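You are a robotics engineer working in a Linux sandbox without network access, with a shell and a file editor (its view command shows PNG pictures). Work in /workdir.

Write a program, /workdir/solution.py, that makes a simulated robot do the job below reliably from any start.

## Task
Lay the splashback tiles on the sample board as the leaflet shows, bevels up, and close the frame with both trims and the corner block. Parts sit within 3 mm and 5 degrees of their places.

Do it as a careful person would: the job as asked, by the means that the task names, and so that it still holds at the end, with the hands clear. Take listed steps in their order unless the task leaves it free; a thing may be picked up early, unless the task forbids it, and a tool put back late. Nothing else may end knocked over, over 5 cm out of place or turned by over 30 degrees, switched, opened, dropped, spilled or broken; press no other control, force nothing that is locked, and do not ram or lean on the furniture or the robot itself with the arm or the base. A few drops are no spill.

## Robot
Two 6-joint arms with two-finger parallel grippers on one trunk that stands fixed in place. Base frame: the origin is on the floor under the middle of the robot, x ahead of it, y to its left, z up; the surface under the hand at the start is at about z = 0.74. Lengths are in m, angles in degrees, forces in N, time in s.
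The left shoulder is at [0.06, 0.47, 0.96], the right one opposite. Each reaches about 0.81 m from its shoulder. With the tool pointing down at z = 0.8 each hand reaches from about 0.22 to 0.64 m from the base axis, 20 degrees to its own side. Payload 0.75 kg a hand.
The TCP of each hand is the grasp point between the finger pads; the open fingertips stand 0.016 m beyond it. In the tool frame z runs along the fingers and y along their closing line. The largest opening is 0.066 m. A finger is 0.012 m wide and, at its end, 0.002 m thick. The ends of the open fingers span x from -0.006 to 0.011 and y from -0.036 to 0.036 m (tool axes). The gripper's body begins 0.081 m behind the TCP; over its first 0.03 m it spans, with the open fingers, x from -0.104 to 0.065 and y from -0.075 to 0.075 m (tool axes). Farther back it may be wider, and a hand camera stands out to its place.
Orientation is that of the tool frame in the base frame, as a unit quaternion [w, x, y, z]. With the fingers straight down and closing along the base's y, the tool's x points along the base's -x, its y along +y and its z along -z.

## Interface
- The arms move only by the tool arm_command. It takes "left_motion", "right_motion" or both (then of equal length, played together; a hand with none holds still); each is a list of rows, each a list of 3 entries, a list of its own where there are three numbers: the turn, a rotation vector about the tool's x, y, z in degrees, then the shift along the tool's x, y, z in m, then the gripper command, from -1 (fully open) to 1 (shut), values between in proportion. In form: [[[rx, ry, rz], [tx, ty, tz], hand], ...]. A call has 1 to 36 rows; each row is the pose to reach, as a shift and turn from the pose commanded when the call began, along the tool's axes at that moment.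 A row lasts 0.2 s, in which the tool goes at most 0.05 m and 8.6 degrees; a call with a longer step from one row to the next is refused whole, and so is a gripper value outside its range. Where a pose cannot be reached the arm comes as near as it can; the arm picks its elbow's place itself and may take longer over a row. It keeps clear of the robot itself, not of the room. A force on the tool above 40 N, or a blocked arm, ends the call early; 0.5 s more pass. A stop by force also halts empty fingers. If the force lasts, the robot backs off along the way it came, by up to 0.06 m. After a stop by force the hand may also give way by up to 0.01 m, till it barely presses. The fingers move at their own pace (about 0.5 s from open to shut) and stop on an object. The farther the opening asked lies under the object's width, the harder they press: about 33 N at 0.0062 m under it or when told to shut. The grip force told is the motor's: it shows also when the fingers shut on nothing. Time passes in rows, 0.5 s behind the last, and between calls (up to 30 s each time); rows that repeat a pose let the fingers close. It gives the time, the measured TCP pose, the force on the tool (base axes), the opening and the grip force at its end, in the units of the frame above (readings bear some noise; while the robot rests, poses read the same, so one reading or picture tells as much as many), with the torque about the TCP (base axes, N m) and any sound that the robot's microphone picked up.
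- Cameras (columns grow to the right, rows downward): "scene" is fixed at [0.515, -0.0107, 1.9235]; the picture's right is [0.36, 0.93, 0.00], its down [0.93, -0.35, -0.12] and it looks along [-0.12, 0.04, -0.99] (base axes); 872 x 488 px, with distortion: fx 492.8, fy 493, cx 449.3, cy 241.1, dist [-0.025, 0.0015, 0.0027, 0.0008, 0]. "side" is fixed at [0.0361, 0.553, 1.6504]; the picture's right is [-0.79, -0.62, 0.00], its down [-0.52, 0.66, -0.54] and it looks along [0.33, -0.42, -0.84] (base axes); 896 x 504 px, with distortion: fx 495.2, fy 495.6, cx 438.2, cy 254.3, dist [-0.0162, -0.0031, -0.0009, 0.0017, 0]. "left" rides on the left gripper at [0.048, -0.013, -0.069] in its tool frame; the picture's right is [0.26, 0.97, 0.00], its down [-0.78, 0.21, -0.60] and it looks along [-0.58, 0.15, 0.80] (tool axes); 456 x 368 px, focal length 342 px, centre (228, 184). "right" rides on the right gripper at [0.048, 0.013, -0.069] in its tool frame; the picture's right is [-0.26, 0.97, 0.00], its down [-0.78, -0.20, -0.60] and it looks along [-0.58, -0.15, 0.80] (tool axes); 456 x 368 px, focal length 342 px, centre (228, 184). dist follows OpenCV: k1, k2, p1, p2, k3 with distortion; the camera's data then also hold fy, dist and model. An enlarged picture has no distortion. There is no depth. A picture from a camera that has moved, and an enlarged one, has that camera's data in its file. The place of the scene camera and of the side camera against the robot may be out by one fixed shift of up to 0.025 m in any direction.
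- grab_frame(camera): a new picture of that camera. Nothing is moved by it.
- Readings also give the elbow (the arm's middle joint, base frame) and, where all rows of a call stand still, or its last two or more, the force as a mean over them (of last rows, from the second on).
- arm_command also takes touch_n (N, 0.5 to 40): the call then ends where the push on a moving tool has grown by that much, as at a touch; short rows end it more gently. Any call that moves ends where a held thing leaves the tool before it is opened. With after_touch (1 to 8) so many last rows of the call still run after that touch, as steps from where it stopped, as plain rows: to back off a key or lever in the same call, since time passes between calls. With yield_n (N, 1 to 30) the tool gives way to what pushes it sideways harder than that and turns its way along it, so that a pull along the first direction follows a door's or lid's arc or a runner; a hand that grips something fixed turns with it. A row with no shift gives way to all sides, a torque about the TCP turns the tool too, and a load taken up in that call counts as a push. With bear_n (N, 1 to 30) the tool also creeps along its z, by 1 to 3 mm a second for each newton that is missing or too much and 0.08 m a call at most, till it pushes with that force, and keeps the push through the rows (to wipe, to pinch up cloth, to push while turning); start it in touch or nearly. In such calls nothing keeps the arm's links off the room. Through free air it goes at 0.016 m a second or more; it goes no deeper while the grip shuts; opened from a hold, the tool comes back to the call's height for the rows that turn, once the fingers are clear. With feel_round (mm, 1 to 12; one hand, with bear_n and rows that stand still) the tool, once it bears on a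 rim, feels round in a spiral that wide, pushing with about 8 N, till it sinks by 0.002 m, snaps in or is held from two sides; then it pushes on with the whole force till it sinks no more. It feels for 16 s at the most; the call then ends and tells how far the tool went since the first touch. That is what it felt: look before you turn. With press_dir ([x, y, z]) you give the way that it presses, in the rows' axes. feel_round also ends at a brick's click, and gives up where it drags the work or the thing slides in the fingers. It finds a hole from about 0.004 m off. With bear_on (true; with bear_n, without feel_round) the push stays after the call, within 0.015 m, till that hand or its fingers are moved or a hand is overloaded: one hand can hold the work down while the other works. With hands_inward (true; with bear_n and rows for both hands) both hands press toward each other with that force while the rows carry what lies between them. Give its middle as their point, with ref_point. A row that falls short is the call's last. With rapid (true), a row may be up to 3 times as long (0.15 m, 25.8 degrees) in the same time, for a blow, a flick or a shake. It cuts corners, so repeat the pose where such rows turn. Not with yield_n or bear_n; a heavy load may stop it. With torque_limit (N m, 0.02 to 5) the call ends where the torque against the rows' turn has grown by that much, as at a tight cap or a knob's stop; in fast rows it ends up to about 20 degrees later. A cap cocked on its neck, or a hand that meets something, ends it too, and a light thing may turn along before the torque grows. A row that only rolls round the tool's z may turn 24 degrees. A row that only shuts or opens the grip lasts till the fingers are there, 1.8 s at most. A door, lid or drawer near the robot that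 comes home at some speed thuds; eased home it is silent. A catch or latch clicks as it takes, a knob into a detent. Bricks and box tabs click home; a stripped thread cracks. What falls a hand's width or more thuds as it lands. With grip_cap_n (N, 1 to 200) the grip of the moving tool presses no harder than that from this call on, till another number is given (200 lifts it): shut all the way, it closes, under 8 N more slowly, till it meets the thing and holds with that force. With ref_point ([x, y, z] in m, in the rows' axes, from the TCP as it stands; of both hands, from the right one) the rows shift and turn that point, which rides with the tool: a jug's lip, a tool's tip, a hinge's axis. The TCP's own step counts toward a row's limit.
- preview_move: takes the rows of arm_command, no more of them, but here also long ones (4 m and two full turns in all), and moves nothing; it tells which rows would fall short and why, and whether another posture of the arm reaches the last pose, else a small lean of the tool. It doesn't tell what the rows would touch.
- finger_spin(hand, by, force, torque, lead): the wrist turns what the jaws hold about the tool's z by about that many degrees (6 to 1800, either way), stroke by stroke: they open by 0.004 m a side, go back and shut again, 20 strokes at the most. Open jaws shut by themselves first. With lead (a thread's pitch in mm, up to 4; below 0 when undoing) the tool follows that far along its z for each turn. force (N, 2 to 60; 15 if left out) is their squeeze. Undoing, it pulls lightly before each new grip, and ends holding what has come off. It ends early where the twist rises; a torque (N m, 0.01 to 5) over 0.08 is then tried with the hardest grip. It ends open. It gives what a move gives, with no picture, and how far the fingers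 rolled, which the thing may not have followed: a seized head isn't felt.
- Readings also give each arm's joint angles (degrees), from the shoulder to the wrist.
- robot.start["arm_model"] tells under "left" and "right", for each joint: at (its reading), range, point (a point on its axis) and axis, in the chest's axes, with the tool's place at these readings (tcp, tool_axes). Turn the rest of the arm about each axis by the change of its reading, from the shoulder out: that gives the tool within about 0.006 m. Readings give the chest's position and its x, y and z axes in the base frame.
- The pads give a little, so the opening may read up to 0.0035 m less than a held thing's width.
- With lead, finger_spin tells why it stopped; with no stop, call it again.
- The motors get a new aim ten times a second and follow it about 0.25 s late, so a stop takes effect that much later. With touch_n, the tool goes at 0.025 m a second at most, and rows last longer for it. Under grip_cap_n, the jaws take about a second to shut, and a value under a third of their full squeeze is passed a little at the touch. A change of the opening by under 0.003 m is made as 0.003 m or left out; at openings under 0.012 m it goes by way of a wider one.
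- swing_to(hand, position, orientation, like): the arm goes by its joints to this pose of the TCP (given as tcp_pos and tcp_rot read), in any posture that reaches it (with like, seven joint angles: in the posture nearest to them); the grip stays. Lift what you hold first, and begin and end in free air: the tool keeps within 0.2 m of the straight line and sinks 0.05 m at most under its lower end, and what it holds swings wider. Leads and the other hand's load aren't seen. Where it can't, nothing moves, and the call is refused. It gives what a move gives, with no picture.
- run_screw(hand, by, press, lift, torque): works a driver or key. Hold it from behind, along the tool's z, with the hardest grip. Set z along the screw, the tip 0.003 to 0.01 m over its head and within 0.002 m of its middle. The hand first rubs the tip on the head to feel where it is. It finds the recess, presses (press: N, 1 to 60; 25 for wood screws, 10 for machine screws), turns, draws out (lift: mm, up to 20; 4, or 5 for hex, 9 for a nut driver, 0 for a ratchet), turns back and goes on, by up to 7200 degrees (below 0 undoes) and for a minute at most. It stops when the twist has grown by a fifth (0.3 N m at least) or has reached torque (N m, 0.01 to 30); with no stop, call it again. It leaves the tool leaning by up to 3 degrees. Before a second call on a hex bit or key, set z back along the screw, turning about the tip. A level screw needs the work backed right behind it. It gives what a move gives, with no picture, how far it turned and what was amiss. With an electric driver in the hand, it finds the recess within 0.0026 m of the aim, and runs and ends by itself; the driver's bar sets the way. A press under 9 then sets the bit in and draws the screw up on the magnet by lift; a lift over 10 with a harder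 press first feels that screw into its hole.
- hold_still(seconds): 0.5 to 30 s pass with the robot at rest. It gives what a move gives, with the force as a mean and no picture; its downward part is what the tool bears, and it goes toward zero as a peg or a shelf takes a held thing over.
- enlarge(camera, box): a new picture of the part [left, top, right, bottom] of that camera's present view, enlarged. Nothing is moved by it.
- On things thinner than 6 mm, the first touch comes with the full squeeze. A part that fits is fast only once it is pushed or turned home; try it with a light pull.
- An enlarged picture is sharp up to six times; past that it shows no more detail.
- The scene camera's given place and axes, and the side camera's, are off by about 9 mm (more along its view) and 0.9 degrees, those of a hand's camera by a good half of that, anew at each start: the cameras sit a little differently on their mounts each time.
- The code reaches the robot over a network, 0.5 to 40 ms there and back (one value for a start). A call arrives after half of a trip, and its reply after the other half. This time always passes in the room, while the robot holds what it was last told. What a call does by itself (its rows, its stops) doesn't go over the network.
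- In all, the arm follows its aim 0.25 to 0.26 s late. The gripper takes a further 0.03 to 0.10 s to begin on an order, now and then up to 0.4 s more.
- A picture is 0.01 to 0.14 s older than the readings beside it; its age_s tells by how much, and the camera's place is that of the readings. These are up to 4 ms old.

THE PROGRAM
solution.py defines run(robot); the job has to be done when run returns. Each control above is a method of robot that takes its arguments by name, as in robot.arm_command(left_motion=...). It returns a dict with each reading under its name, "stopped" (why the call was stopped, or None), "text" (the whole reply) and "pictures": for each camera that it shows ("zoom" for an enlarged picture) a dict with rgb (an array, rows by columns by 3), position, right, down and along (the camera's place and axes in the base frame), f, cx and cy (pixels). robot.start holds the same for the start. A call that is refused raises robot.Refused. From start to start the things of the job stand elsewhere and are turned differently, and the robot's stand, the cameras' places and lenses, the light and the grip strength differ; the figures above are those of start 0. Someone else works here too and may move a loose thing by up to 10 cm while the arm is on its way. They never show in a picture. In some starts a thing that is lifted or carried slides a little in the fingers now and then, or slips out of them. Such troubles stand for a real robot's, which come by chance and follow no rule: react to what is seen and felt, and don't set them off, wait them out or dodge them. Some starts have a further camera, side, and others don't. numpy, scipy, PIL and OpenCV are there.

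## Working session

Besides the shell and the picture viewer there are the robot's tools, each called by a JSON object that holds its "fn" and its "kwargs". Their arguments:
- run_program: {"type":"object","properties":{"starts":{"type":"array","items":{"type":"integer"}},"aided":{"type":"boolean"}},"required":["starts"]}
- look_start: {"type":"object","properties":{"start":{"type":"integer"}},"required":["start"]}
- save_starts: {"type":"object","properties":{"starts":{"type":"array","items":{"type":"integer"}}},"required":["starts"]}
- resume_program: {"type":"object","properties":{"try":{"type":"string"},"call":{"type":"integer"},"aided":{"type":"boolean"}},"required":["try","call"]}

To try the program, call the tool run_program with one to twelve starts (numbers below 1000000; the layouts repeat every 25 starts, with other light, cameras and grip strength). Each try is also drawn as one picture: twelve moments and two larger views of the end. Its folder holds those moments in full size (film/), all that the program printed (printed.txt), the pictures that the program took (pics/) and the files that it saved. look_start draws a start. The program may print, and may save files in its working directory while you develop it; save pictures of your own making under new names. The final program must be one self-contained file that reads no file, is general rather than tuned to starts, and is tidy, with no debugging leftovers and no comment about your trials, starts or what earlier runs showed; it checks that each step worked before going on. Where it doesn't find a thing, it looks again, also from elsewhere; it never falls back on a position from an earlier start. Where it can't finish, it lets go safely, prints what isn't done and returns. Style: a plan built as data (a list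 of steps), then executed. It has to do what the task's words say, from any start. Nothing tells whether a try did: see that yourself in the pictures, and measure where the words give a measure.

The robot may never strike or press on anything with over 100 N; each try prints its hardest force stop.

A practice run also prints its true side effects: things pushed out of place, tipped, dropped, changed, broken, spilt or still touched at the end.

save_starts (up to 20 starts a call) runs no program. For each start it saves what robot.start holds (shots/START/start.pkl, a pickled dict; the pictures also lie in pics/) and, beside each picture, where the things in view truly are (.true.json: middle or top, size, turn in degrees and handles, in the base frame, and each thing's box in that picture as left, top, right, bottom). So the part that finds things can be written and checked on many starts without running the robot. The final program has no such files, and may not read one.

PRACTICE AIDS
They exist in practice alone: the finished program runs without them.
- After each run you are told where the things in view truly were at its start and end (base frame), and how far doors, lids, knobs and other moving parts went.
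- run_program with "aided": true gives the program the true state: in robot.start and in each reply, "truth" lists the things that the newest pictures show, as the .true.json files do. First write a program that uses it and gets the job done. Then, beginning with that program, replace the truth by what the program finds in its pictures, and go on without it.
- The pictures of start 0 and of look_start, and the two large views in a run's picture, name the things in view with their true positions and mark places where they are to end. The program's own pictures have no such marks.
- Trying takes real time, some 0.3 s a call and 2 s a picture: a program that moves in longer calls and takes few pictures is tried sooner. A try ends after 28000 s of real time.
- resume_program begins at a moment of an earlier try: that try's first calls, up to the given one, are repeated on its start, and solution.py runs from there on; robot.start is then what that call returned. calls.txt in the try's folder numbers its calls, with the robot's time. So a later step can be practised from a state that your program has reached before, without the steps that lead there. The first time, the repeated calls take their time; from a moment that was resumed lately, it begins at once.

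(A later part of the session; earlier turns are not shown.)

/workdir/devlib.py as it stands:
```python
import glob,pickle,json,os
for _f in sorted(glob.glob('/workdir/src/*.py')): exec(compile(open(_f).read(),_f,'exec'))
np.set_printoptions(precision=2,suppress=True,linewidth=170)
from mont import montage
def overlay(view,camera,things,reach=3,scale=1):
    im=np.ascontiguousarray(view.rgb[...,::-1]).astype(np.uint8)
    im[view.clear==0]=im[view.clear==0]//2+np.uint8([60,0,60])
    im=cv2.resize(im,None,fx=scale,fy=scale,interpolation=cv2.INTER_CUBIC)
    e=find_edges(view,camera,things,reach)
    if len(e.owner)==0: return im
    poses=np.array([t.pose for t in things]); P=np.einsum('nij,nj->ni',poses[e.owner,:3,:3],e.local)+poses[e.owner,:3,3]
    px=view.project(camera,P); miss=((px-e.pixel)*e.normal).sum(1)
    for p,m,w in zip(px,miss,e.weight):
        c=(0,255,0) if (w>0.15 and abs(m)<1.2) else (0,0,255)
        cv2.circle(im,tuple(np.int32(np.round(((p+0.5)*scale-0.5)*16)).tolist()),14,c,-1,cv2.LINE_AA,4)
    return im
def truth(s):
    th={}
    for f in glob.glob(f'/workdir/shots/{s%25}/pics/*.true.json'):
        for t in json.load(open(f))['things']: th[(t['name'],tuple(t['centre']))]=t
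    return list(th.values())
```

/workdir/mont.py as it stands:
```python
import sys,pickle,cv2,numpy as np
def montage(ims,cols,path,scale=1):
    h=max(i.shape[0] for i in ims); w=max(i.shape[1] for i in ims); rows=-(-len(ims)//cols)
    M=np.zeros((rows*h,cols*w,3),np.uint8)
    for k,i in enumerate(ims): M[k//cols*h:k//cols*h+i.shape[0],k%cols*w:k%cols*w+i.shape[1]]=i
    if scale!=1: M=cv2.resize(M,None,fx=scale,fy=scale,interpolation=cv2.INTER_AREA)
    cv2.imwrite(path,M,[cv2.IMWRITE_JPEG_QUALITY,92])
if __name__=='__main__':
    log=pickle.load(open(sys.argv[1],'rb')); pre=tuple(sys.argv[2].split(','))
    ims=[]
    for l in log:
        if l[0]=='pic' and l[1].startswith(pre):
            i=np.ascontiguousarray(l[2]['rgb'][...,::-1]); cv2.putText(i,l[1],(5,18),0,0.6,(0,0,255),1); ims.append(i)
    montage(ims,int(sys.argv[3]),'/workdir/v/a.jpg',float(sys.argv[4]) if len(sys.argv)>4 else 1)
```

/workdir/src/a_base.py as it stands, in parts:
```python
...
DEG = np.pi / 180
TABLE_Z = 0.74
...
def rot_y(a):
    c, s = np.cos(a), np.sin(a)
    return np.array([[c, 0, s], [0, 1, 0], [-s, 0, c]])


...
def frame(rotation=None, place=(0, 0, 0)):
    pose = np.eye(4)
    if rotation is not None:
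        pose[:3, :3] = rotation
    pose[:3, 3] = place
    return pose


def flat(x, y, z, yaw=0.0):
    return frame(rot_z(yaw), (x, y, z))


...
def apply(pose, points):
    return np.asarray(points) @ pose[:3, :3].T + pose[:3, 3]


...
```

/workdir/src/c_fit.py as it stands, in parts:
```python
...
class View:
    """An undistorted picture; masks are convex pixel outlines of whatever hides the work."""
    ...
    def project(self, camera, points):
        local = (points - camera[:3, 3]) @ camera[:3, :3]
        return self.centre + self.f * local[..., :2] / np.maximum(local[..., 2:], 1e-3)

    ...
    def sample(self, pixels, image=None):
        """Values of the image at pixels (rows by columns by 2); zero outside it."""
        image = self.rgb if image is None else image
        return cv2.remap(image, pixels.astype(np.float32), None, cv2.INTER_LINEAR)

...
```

View /workdir/v/a.jpg

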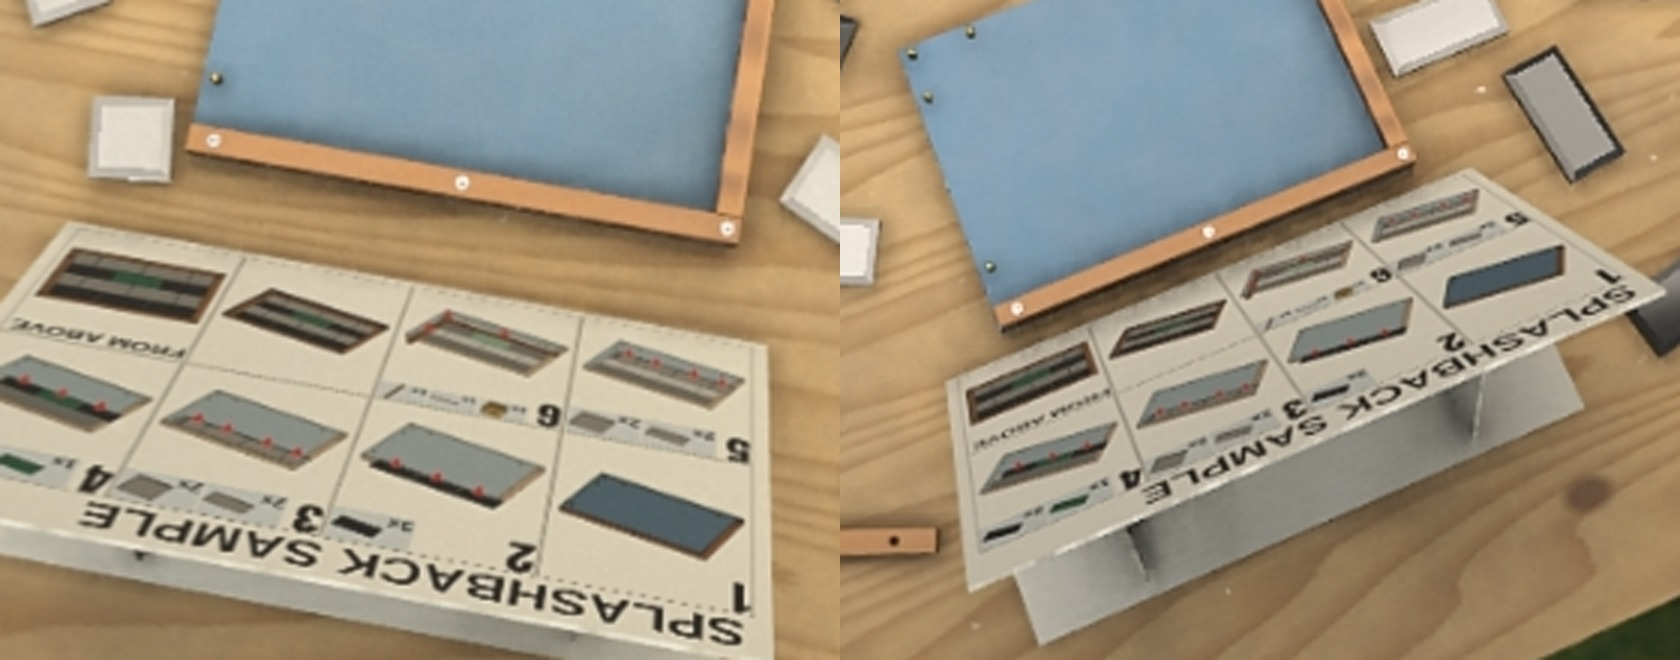

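```bash
cd /workdir && cat > t16.py <<'E'
from devlib import *
from scipy.optimize import least_squares
s=12
log=pickle.load(open(f'runs/006_start{s}/log.pkl','rb')); v=View([l for l in log if l[0]=='pic' and l[1]=='scene'][0][2])
cam,W=pickle.load(open(f'v/tworld{s}.pkl','rb'))
U=(np.array([(947,380),(1468,168),(1666,294),(970,592),(1042,645),(1583,405)])-(840,0)+0.5)/3-0.5+(329,225)
def f(p):
    x,y,yaw,lean,w,h,d=p; P=flat(x,y,TABLE_Z+0.004,yaw); Q=P@frame(rot_y(lean))
    pts=np.vstack([apply(Q,[(0,-w/2,0),(0,w/2,0),(0,w/2,h),(0,-w/2,h)]),apply(P,[(d,-w/2,0),(d,w/2,0)])])
    return (v.project(cam,pts)-U).ravel()
r=least_squares(f,[0.56,0.05,0,0.4,0.42,0.3,0.2]); print(np.round(r.x,4).tolist(),r.x[3]/DEG,r.fun)
s=22
log=pickle.load(open(f'runs/006_start{s}/log.pkl','rb')); v=View([l for l in log if l[0]=='pic' and l[1]=='scene'][0][2])
cam,W=pickle.load(open(f'v/tworld{s}.pkl','rb'))
U=(np.array([(70,220),(768,346),(0,530),(0,308),(771,640)])+0.5)/3-0.5+(263,253)
def g(p):
    x,y,yaw,lean,w,a,b,c,h=p; Q=flat(x,y,TABLE_Z+0.004,yaw)@frame(rot_y(lean))
    return (v.project(cam,apply(Q,[(0,-w/2,0),(0,w/2,0),(0,a,h),(0,-w/2,b),(0,w/2,c)]))-U).ravel()
r=least_squares(g,[0.66,-0.05,0,0.4,0.42,-0.1,0.1,0.25,0.3]); print(np.round(r.x,4).tolist(),r.x[3]/DEG,r.fun)
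E
python3 t16.py
```

```text
[0.5477, 0.0446, 0.0043, 0.5263, 0.4176, 0.3026, 0.192] 30.15454433765821 [-0.06  0.24 -0.11 -0.19  0.06 -0.26  0.47  0.04 -0.55 -0.27  0.03  0.5 ]
[0.6827, -0.0668, -0.0045, 0.5357, 0.4202, -0.1379, 0.1135, 0.2777, 0.3024] 30.69209521974985 [ 0.09  0.15  0.16 -0.07  0.   -0.   -0.1  -0.08 -0.12  0.  ]
```

```bash
cd /workdir && cat > t17.py <<'E'
from devlib import *
ims=[]
for s in (22,12,8,3):
    log=pickle.load(open(f'runs/006_start{s}/log.pkl','rb')); c=dict([l for l in log if l[0]=='pic' and l[1]=='scene'][0][2])
    K=np.array([[c['f'],0,c['cx']],[0,c['fy'],c['cy']],[0,0,1]]); K2=K.copy(); K2[1,1]=c['f']
    c['rgb']=cv2.undistort(c['rgb'],K,np.array(c['dist']),None,K2); v=View(c)
    cam,W=pickle.load(open(f'v/tworld{s}.pkl','rb')); print(s,cam[:3,3])
    xs=np.arange(0.35,-0.05,-0.002); ys=np.arange(0.75,-0.75,-0.002)
    X,Y=np.meshgrid(xs,ys,indexing='ij'); o=v.sample(v.project(cam,np.stack([X,Y,np.full_like(X,0.833)],-1)))[...,::-1]
    o=np.uint8(np.clip(o*1.5,0,255)).copy()
    for x in (0.15,0.2): o[int((0.35-x)/0.002),::6]=(0,0,255)
    ims.append(o)
montage(ims,2,'v/a.jpg')
print(sorted(round(t['centre'][0],3) for s in range(25) for t in truth(s) if 'long' in t['name']))
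print(sorted((round(t['centre'][0],3),t['centre'][1],s) for s in range(25) for t in truth(s) if 'tile' in t['name'])[:12])
E
python3 t17.py
```

```text
22 [0.75 0.04 1.91]
12 [ 0.73 -0.06  1.87]
8 [0.22 0.05 1.94]
3 [ 0.22 -0.28  1.88]
[0.225, 0.265, 0.272, 0.273, 0.285, 0.299, 0.299, 0.303, 0.308, 0.309, 0.313, 0.313, 0.316, 0.33, 0.332, 0.345, 0.351, 0.355, 0.356, 0.368, 0.374, 0.378, 0.387, 0.39, 0.394]
[(0.234, -0.335, 12), (0.238, 0.356, 12), (0.238, 0.506, 12), (0.248, -0.191, 12), (0.272, 0.454, 20), (0.278, -0.575, 5), (0.282, 0.18, 23), (0.283, 0.395, 23), (0.285, 0.185, 5), (0.286, 0.346, 14), (0.287, 0.579, 20), (0.289, 0.216, 17)]
```

View /workdir/v/a.jpg

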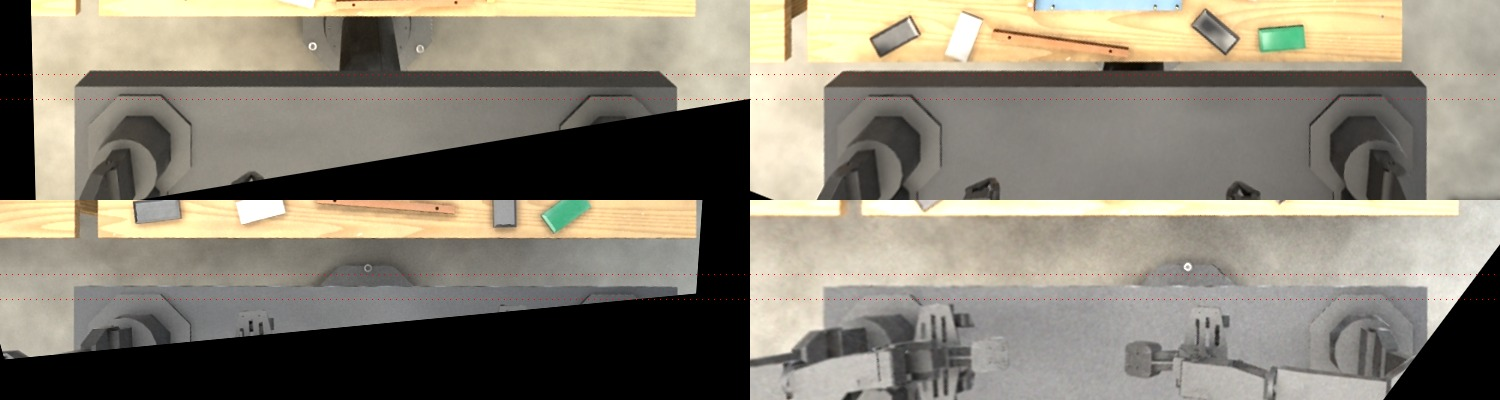

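```bash
cd /workdir && ls && wc -l src/*.py && cat src/a_base.py src/b_shapes.py
```

```text
dev_board0.py
devlib.py
e1.py
e2.py
e3.py
e4.py
lib0.py
mont.py
mont2.py
pics
runs
shots
solution.py
src
start0
t1.py
t10.py
t11.py
t12.py
t13.py
t14.py
t15.py
t16.py
t17.py
t2.py
t3.py
t4.py
t5.py
t6.py
t7.py
t8.py
t9.py
v
x1.py
x2.py
x_common.py
   92 src/a_base.py
  130 src/b_shapes.py
  213 src/c_fit.py
   68 src/d_find.py
   75 src/e_fingers.py
   56 src/f_kin.py
  128 src/g_arm.py
  762 total
"""Lays the splashback sample: four rows of tiles, then the corner block and both trims."""
import itertools
from dataclasses import dataclass

import cv2
import numpy as np
from scipy.spatial.transform import Rotation

MM = 1e-3
DEG = np.pi / 180
TABLE_Z = 0.74
UP = np.array([0.0, 0.0, 1.0])


# ---------------------------------------------------------------- geometry

def turn(vector):
    return cv2.Rodrigues(np.asarray(vector, float))[0]


def turn_vector(rotation):
    return Rotation.from_matrix(rotation).as_rotvec()


def rot_x(a):
    c, s = np.cos(a), np.sin(a)
    return np.array([[1, 0, 0], [0, c, -s], [0, s, c]])


def rot_y(a):
    c, s = np.cos(a), np.sin(a)
    return np.array([[c, 0, s], [0, 1, 0], [-s, 0, c]])


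def rot_z(a):
    c, s = np.cos(a), np.sin(a)
    return np.array([[c, -s, 0], [s, c, 0], [0, 0, 1]])


def frame(rotation=None, place=(0, 0, 0)):
    pose = np.eye(4)
    if rotation is not None:
        pose[:3, :3] = rotation
    pose[:3, 3] = place
    return pose


def flat(x, y, z, yaw=0.0):
    return frame(rot_z(yaw), (x, y, z))


def inverse(pose):
    return frame(pose[:3, :3].T, -pose[:3, :3].T @ pose[:3, 3])


def apply(pose, points):
    return np.asarray(points) @ pose[:3, :3].T + pose[:3, 3]


def shifted(pose, shift):
    return frame(pose[:3, :3], pose[:3, 3] + shift)


def nudged(pose, step):
    """The pose moved by step: a shift, then a turn about its own origin, both in outer axes."""
    return frame(turn(step[3:]) @ pose[:3, :3], pose[:3, 3] + step[:3])


def difference(pose, origin):
    """The step that nudges origin to pose."""
    return np.r_[pose[:3, 3] - origin[:3, 3], turn_vector(pose[:3, :3] @ origin[:3, :3].T)]


def yaw_of(pose):
    return np.arctan2(pose[1, 0], pose[0, 0])


def wrap(angle, period=2 * np.pi):
    return (angle + period / 2) % period - period / 2


def unit(vector):
    return vector / (np.linalg.norm(vector, axis=-1, keepdims=True) + 1e-12)


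def heading(angle):
    return np.array([np.cos(angle), np.sin(angle), 0.0])


def spread(shift, height, tilt, yaw):
    """Standard deviations of a step, from millimetres and degrees."""
    return np.array([shift * MM, shift * MM, height * MM, tilt * DEG, tilt * DEG, yaw * DEG])


# ---------------------------------------------------------------- the things of the job

# Tints as log(red / green), log(green / blue) under white light.
TINTS = {"wood": (0.20, 0.36), "neutral": (0.0, -0.02), "green": (-0.75, 0.30),
         "blue": (-0.28, -0.22), "oak": (0.42, 0.45), "brass": (0.22, 0.95)}


class Prism:
    """An upright convex solid whose top edge may be bevelled; stations line its sides."""

    def __init__(self, corners, bottom, top, tint, bevel=(0.0, 0.0), pitch=3 * MM):
        corners = np.asarray(corners, float)
        sides = np.roll(corners, -1, 0) - corners
        width, drop = bevel
        self.corners, self.bottom, self.top, self.tint = corners, bottom, top, tint
        normals, offsets = [UP, -UP], [top, -bottom]
        points, along, outward = [], [], []
        for corner, side in zip(corners, sides):
            length = np.linalg.norm(side)
            tangent = np.r_[side / length, 0.0]
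            out = np.cross(tangent, UP)
            start = np.r_[corner, 0.0]
            normals.append(out)
            offsets.append(out @ start)
            if width:
                slope = unit(out * drop + UP * width)
                normals.append(slope)
                offsets.append(slope @ (start + UP * (top - drop)))
            margin = min(length / 2, max(width, 1.5 * MM))
            for t in np.linspace(margin, length - margin, 1 + int((length - 2 * margin) / pitch)):
                foot = start + tangent * t
                crease = foot - out * width + UP * top if width else np.full(3, np.nan)
                points.append([foot + UP * bottom, foot + UP * (top - drop), crease])
                along.append(tangent)
                outward.append(out)
        self.normals, self.offsets = np.array(normals), np.array(offsets)
        self.points, self.along, self.outward = map(np.array, (points, along, outward))
        self.middle = np.r_[corners.mean(0), (bottom + top) / 2]
        self.radius = np.linalg.norm(np.r_[corners[0], top] - self.middle)

    def depth(self, points):
        """How far each point lies inside; negative outside."""
        return (self.offsets - points @ self.normals.T).min(-1)


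def rectangle(x, y, length, width):
    return np.array([(-1, -1), (1, -1), (1, 1), (-1, 1)]) * (length / 2, width / 2) + (x, y)


def circle(x, y, radius, sides=8):
    angles = (np.arange(sides) + 0.5) * 2 * np.pi / sides
    return np.c_[np.cos(angles), np.sin(angles)] * radius / np.cos(np.pi / sides) + (x, y)


@dataclass(eq=False)
class Shape:
    """A thing's solids in its own frame: origin under its middle, x along its length."""
    solids: list
    size: tuple
    holes: tuple = ()

    @property
    def period(self):
        return np.pi if self.size[0] > 1.5 * self.size[1] else np.pi / 2


def tile_shape(length, tint):
    size = (length, TILE_WIDTH, TILE_HEIGHT)
    return Shape([Prism(rectangle(0, 0, *size[:2]), 0, TILE_HEIGHT, tint, BEVEL)], size)


def trim_shape(length, tint, holes):
    solids = [Prism(rectangle(0, 0, length, TRIM_WIDTH), 0, TRIM_HEIGHT, tint)]
    solids += [Prism(circle(x, 0, HOLE_RADIUS), TRIM_HEIGHT, TRIM_HEIGHT + 0.05 * MM, "hole")
               for x in holes]
    return Shape(solids, (length, TRIM_WIDTH, TRIM_HEIGHT), holes)


def board_shape():
    """Origin: on the table under the inner corner of the two fixed trims; x away, y left."""
    w, top = TRIM_WIDTH, SLAB + 13.1 * MM

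    def box(near, far, right, left):
        return np.array([(near, right), (far, right), (far, left), (near, left)]) * MM

    solids = [Prism(box(-216.9, 15.9, -315.5, 15.9), 0, SLAB, "blue"),
              Prism(box(0.2, 15.8, -313.4, 15.8), SLAB, top, "oak"),
              Prism(box(-214.6, -0.8, 0.2, 15.8), SLAB, top, "oak")]
    solids += [Prism(circle(x, y, PIN_RADIUS), SLAB, SLAB + PIN_HEIGHT, "brass", PIN_TIP)
               for x, y in PINS]
    solids += [Prism(circle(x, y, SCREW_RADIUS), top, top + 0.5 * MM, "neutral") for x, y in SCREWS]
    return Shape(solids, (DEPTH + 2 * w, SPAN + 2 * w, top))


TILE_LENGTH, TILE_WIDTH, TILE_HEIGHT = 98.6 * MM, 49.15 * MM, 9.5 * MM
BEVEL = (6 * MM, 2.3 * MM)
TRIM_WIDTH, TRIM_HEIGHT, HOLE_RADIUS = 16 * MM, 13.4 * MM, 3.5 * MM
DEPTH, SPAN, SLAB = 199 * MM, 297.8 * MM, 11.6 * MM
PIN_RADIUS, PIN_HEIGHT, PIN_TIP = 2.9 * MM, 12 * MM, (1.3 * MM, 1.5 * MM)
LONG_HOLE, SHORT_HOLE = 110 * MM, 70 * MM
SCREW_RADIUS = 4 * MM
NEAR_LINE, RIGHT_LINE = -DEPTH - TRIM_WIDTH / 2, -SPAN - TRIM_WIDTH / 2
PINS = [(NEAR_LINE, RIGHT_LINE)] + [(NEAR_LINE, -SPAN / 2 + s * LONG_HOLE) for s in (-1, 1)] \
    + [(-DEPTH / 2 + s * SHORT_HOLE, RIGHT_LINE) for s in (-1, 1)]
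SCREWS = np.array([(8, 8), (8, -148.9), (8, -297.8), (-199, 8)]) * MM
SHAPES = {"black tile": tile_shape(TILE_LENGTH, "neutral"),
          "grey tile": tile_shape(TILE_LENGTH, "neutral"),
          "green tile": tile_shape(TILE_LENGTH, "green"),
          "half tile": tile_shape(TILE_WIDTH, "neutral"),
          "long trim": trim_shape(296.5 * MM, "oak", (-LONG_HOLE, LONG_HOLE)),
          "short trim": trim_shape(197.4 * MM, "oak", (-SHORT_HOLE, SHORT_HOLE)),
          "corner block": trim_shape(TRIM_WIDTH, "brass", (0.0,)),
          "board": board_shape()}


@dataclass(eq=False)
class Thing:
    kind: str
    pose: np.ndarray
    laid: bool = False

    @property
    def shape(self):
        return SHAPES[self.kind]

    @property
    def place(self):
        return self.pose[:3, 3]
```

```bash
cd /workdir && cat src/c_fit.py src/d_find.py
```

```text
# ---------------------------------------------------------------- fitting models to pictures

class View:
    """An undistorted picture; masks are convex pixel outlines of whatever hides the work."""

    def __init__(self, picture):
        self.rgb = picture["rgb"].astype(np.float32)
        self.f, self.centre = picture["f"], np.array([picture["cx"], picture["cy"]]) - 0.5
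        axes = np.array([picture[name] for name in ("right", "down", "along")], float).T
        self.given = frame(Rotation.from_matrix(axes).as_matrix(), picture["position"])
        self.clear = np.ones(self.rgb.shape[:2], np.uint8)

    def project(self, camera, points):
        local = (points - camera[:3, 3]) @ camera[:3, :3]
        return self.centre + self.f * local[..., :2] / np.maximum(local[..., 2:], 1e-3)

    def rays(self, camera, pixels):
        local = np.c_[(pixels - self.centre) / self.f, np.ones(len(pixels))]
        return unit(local @ camera[:3, :3].T)

    def hide(self, camera, points):
        outline = cv2.convexHull(np.clip(self.project(camera, points), -2e4, 2e4).astype(np.int32))
        cv2.fillConvexPoly(self.clear, outline, 0)

    def sample(self, pixels, image=None):
        """Values of the image at pixels (rows by columns by 2); zero outside it."""
        image = self.rgb if image is None else image
        return cv2.remap(image, pixels.astype(np.float32), None, cv2.INTER_LINEAR)

    def shows(self, pixels):
        if pixels.size == 0:
            return np.zeros(pixels.shape[:-1], bool)
        pixels = np.nan_to_num(pixels, nan=-9.0)
        return self.sample(pixels.reshape(-1, 1, 2), self.clear).reshape(pixels.shape[:-1]) > 0


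def tint_of(rgb):
    logs = np.log(rgb + 6.0)
    return logs[..., :2] - logs[..., 1:]


def cast(eye, rays, things, inset=0.0):
    """Distance to the first solid along each ray, and that solid's tint."""
    distance = np.full(len(rays), np.inf)
    tints = np.tile(TINTS["wood"], (len(rays), 1))
    for thing in things:
        origin = (eye - thing.place) @ thing.pose[:3, :3]
        local = rays @ thing.pose[:3, :3]
        for solid in thing.shape.solids:
            if solid.tint == "hole":
                continue
            to_middle = solid.middle - origin
            near = np.flatnonzero(to_middle @ to_middle - (local @ to_middle) ** 2 < solid.radius ** 2)
            rate = local[near] @ solid.normals.T
            at = (solid.offsets - inset - solid.normals @ origin) / np.where(rate == 0, 1e-12, rate)
            enter = np.where(rate < 0, at, -np.inf).max(1)
            leave = np.where(rate >= 0, at, np.inf).min(1)
            hit = (enter < leave) & (enter > 0) & (enter < distance[near])
            distance[near[hit]] = enter[hit]
            tints[near[hit]] = TINTS[solid.tint]
    return distance, tints


@dataclass
class Edges:
    """Model points, each with the pixel and the normal of the picture edge found for it."""
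    view: View
    owner: np.ndarray
    local: np.ndarray
    pixel: np.ndarray
    normal: np.ndarray
    weight: np.ndarray


def find_edges(view, camera, things, reach):
    """Seeks every visible side of the things within reach pixels of where it is expected.

    A side shows up to three parallel lines (foot, shoulder, top of the bevel), which are sought
    together, and only where the tint changes across them as the model says it should.
    """
    solids = [(i, thing, solid) for i, thing in enumerate(things) for solid in thing.shape.solids]
    owner = np.concatenate([np.full(len(s.points), i) for i, _, s in solids])
    local = np.concatenate([s.points for _, _, s in solids])
    points = np.concatenate([apply(t.pose, s.points) for _, t, s in solids])
    along = np.concatenate([s.along @ t.pose[:3, :3].T for _, t, s in solids])
    inside = np.concatenate([np.tile(TINTS.get(s.tint, (np.nan, np.nan)), (len(s.points), 1))
                             for _, _, s in solids])
    eye = camera[:3, 3]
    pixels = view.project(camera, points)
    keep = view.shows(pixels[:, 1]) & ((points[:, 1] - eye) @ camera[:3, 2] > 0.03)
    owner, local, points, along, inside, pixels = (
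        a[keep] for a in (owner, local, points, along, inside, pixels))
    rays = np.nan_to_num(points - eye).reshape(-1, 3)
    first, _ = cast(eye, unit(rays), things, 0.3 * MM)
    seen = (first > np.linalg.norm(rays, axis=1)).reshape(-1, 3) & ~np.isnan(points[..., 0])
    keep = seen[:, 1]
    owner, local, points, along, inside, pixels, seen = (
        a[keep] for a in (owner, local, points, along, inside, pixels, seen))
    pixel = pixels[:, 1]
    if len(pixel) == 0:
        return Edges(view, owner, local[:, 1], pixel, pixel, np.zeros(0))
    tangent = unit(view.project(camera, points[:, 1] + along * MM) - pixel)
    normal = np.c_[-tangent[:, 1], tangent[:, 0]]
    lines = np.where(seen, np.nan_to_num(((pixels - pixel[:, None]) * normal[:, None]).sum(-1)), 0)
    seen &= np.abs(lines) < 30
    lines = np.where(seen, lines, 0)
    outer = np.maximum(lines[:, 0], 0) + 2.5
    _, outside = cast(eye, view.rays(camera, pixel + normal * outer[:, None]), things)

    pad = int(np.abs(lines).max()) + 6
    steps = np.arange(-reach - pad, reach + pad + 0.1, 0.5)
    track = pixel[:, None] + normal[:, None] * steps[None, :, None]
    profile = sum(view.sample(track + t * tangent[:, None]) for t in (-1.5, -0.5, 0.5, 1.5)) / 4
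    free = view.sample(track, view.clear.astype(np.float32))
    slope = np.zeros(track.shape[:2], np.float32)
    slope[:, 2:-2] = np.linalg.norm(profile[:, 4:] - profile[:, :-4], axis=-1)
    slope = cv2.GaussianBlur(slope, (5, 1), 1.0) / (profile.mean((1, 2))[:, None] + 30)
    strength = np.sqrt(slope + 0.02) - np.sqrt(0.02)
    shifts = np.arange(-reach, reach + 0.1, 0.5)
    rows = np.tile(np.arange(len(pixel))[:, None], (1, len(shifts)))

    def at(image, offset):
        return view.sample(np.dstack([(shifts + offset[:, None] - steps[0]) * 2, rows]), image)

    score = sum(at(strength, lines[:, k]) * seen[:, k:k + 1] for k in range(3))
    within, beyond = at(profile, np.full(len(pixel), -2.0)), at(profile, outer)
    step = np.nan_to_num(outside - inside)
    size = np.linalg.norm(step, axis=1)[:, None]
    change = tint_of(beyond) - tint_of(within)
    share = (change * step[:, None]).sum(-1) / (size ** 2 + 1e-9)
    agreement = np.where(size > 0.1, np.clip((share - 0.15) / 0.4, 0, 1), 0.5)
    darker = np.log((beyond.sum(-1) + 20) / (within.sum(-1) + 20))
    agreement = np.where(np.isnan(inside[:, :1]), np.clip(darker / 0.4, 0, 1), agreement)
    score *= agreement * (at(free, np.full(len(pixel), -3.0)) > 0.99) * (at(free, outer + 1) > 0.99)
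    best = np.argmax(score * np.exp(-0.5 * (shifts / reach) ** 2), 1)
    index = np.arange(len(best))
    left, peak, right = (score[index, np.clip(best + k, 0, len(shifts) - 1)] for k in (-1, 0, 1))
    fine = 0.5 * (left - right) / np.minimum(left - 2 * peak + right, -1e-6)
    shift = shifts[best] + 0.5 * np.clip(fine, -1, 1)
    weight = np.clip((peak - 0.08) / 0.3, 0, 1) * (best > 0) * (best < len(shifts) - 1)
    return Edges(view, owner, local[:, 1], pixel + normal * shift[:, None], normal, weight)


@dataclass
class Fit:
    camera: np.ndarray
    covariance: np.ndarray
    stations: dict
    matched: dict

    def share(self, thing):
        """The part of the thing's visible outline that lies on edges of the picture."""
        return self.matched[thing] / max(self.stations[thing], 1)

    def confirms(self, thing, least=12):
        return self.matched[thing] >= least and self.share(thing) > 0.6


def fit(views, camera, covariance, things, doubts, reaches=(8, 4, 2)):
    """Adjusts the camera, and the things that have a doubt (see spread), to the views' edges."""
    free = [thing for thing in things if thing in doubts]
    priors = [camera] + [thing.pose for thing in free]
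    information = np.diag(np.concatenate([np.zeros(6)] + [doubts[t] ** -2.0 for t in free]))
    information[:6, :6] = np.linalg.inv(covariance)
    column = np.array([6 + 6 * free.index(t) if t in free else -1 for t in things])
    for reach in reaches:
        found = [find_edges(view, camera, things, reach) for view in views]
        for scale in (reach, reach / 2, reach / 3, reach / 3):
            now = [camera] + [thing.pose for thing in free]
            matrix = information.copy()
            pull = -information @ np.concatenate([difference(a, b) for a, b in zip(now, priors)])
            poses = np.array([thing.pose for thing in things])
            stations, matched = np.zeros(len(things)), np.zeros(len(things))
            for edges in found:
                view, owner = edges.view, edges.owner
                arm = np.einsum("nij,nj->ni", poses[owner, :3, :3], edges.local)
                points = arm + poses[owner, :3, 3]
                seen = (points - camera[:3, 3]) @ camera[:3, :3]
                miss = ((view.project(camera, points) - edges.pixel) * edges.normal).sum(1)
                rate = np.c_[edges.normal, -(edges.normal * seen[:, :2]).sum(1) / seen[:, 2]]
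                rate = rate * view.f / seen[:, 2:] @ camera[:3, :3].T
                jacobian = np.zeros((len(miss), len(pull)))
                jacobian[:, :6] = -np.c_[rate, np.cross(points - camera[:3, 3], rate)]
                moving = np.flatnonzero(column[owner] >= 0)
                jacobian[moving[:, None], column[owner[moving], None] + np.arange(6)] = \
                    np.c_[rate, np.cross(arm, rate)][moving]
                weight = edges.weight / (1 + (miss / scale) ** 2) ** 2 / max(scale, 1.0) ** 2
                matrix += jacobian.T @ (jacobian * weight[:, None])
                pull -= jacobian.T @ (weight * miss)
                stations += np.bincount(owner, minlength=len(things))
                matched += np.bincount(owner, (edges.weight > 0.15) & (np.abs(miss) < 1.2), len(things))
            step = np.linalg.solve(matrix, pull).reshape(-1, 6)
            camera = nudged(camera, step[0])
            for thing, own in zip(free, step[1:]):
                thing.pose = nudged(thing.pose, own)
    return Fit(camera, np.linalg.inv(matrix)[:6, :6], dict(zip(things, stations)), dict(zip(things, matched)))


def align_roughly(view, camera, things, step=5, margin=14):
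    """The camera, turned so that the tints of the model lie best on those of the picture."""
    height, width = (n // step for n in view.clear.shape)
    columns, rows = (np.arange(-margin, n + margin) * step + (step - 1) / 2 for n in (width, height))
    pixels = np.dstack(np.meshgrid(columns, rows))
    _, tints = cast(camera[:3, 3], view.rays(camera, pixels.reshape(-1, 2)), things)
    model = cv2.GaussianBlur(np.float32(tints.reshape(pixels.shape)), (0, 0), 1.0)
    inner = pixels[margin:-margin, margin:-margin]
    seen = tint_of(view.sample(inner, cv2.blur(view.rgb, (step, step))))
    score = cv2.matchTemplate(model, seen, cv2.TM_CCOEFF_NORMED, mask=np.float32(view.shows(inner)))
    row, column = np.unravel_index(np.argmax(np.nan_to_num(score, nan=-1, posinf=-1, neginf=-1)), score.shape)
    right, down = (np.array([column, row]) - margin) * step / view.f * 0.9
    return camera @ frame(turn([-down, right, 0]))


# ---------------------------------------------------------------- finding things on the table

CELL = 2 * MM


class TableMap:
    """The views laid flat on the table: rows run along x, columns along y."""

    def __init__(self, views, camera, low, high):
        self.low = np.array(low, float)
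        xs, ys = (np.arange(a, b, CELL / 2) + CELL / 4 for a, b in zip(low, high))
        xs, ys = xs[:len(xs) // 2 * 2], ys[:len(ys) // 2 * 2]
        grid = np.dstack(np.meshgrid(xs, ys, indexing="ij") + (np.full((len(xs), len(ys)), TABLE_Z + 9 * MM),))
        rgb, known = np.zeros(grid.shape, np.float32), np.zeros(grid.shape[:2], np.float32)
        for view in sorted(views, key=lambda v: v.f):
            pixels = view.project(camera, grid)
            covered = view.sample(pixels, view.clear.astype(np.float32)) > 0.999
            rgb[covered], known[covered] = view.sample(pixels)[covered], 1
        self.rgb, known = (cv2.resize(a, None, fx=0.5, fy=0.5, interpolation=cv2.INTER_AREA) for a in (rgb, known))
        self.known = known > 0.99
        self.tint = tint_of(self.rgb)
        warm = self.known & (self.tint.sum(-1) > np.percentile(self.tint.sum(-1)[self.known], 50)) \
            & (self.tint[..., 0] > 0)
        self.tint += np.float32(TINTS["wood"]) - np.median(self.tint[warm], 0)

    def point(self, cell):
        return self.low + (np.array(cell) + 0.5) * CELL

    def cells(self, points):
        return (np.asarray(points)[..., :2] - self.low) / CELL - 0.5

    def likeness(self, tint):
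        """1 where the map has this tint, 0 where it is wood or unknown."""
        red, yellow = np.moveaxis(self.tint - np.float32(TINTS["wood"]), -1, 0)
        value = {"neutral": np.minimum(-(red + yellow) / 0.3, (red + 0.42) / 0.1),
                 "green": np.minimum((-red - 0.25) / 0.15, (yellow + 0.45) / 0.1),
                 "blue": np.minimum(-red / 0.3, (-yellow - 0.35) / 0.15),
                 "oak": (red - 0.3 * yellow) / 0.14,
                 "brass": (yellow - 1.5 * np.maximum(red, 0)) / 0.3}[tint]
        return np.clip(value, 0, 1) * self.known

    def search(self, tint, size, yaws, allowed=None, count=1):
        """The best places (score, x, y, yaw) of a rectangle of this tint, set off from around it."""
        likeness = self.likeness(tint).astype(np.float32)
        half = int(np.hypot(*size[:2]) / 2 / CELL) + 6
        offsets = np.dstack(np.mgrid[-half:half + 1, -half:half + 1]) * CELL
        best, best_yaw = np.full(likeness.shape, -1.0, np.float32), np.zeros(likeness.shape)
        for yaw in yaws:
            out = (np.abs(offsets @ rot_z(yaw)[:2, :2]) - np.array(size[:2]) / 2).max(-1)
            core, ring = out < -1 * MM, (out > 2 * MM) & (out < 8 * MM)
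            score = cv2.filter2D(likeness, -1, np.float32(core / core.sum() - ring / ring.sum()),
                                 borderType=cv2.BORDER_REPLICATE)
            best_yaw[score > best] = yaw
            best = np.maximum(best, score)
        if allowed is not None:
            best[~allowed] = -1
        places = []
        for _ in range(count):
            cell = np.unravel_index(np.argmax(best), best.shape)
            places.append((float(best[cell]), *self.point(cell), best_yaw[cell]))
            self.paint(best, flat(*places[-1][1:3], 0, best_yaw[cell]), np.add(size[:2], size[1] * 0.8), -1)
        return places

    def paint(self, image, pose, size, value):
        corners = apply(pose, np.c_[rectangle(0, 0, *size[:2]), np.zeros(4)])
        cv2.fillConvexPoly(image, np.int32(np.round(self.cells(corners)[:, ::-1])), value)
```

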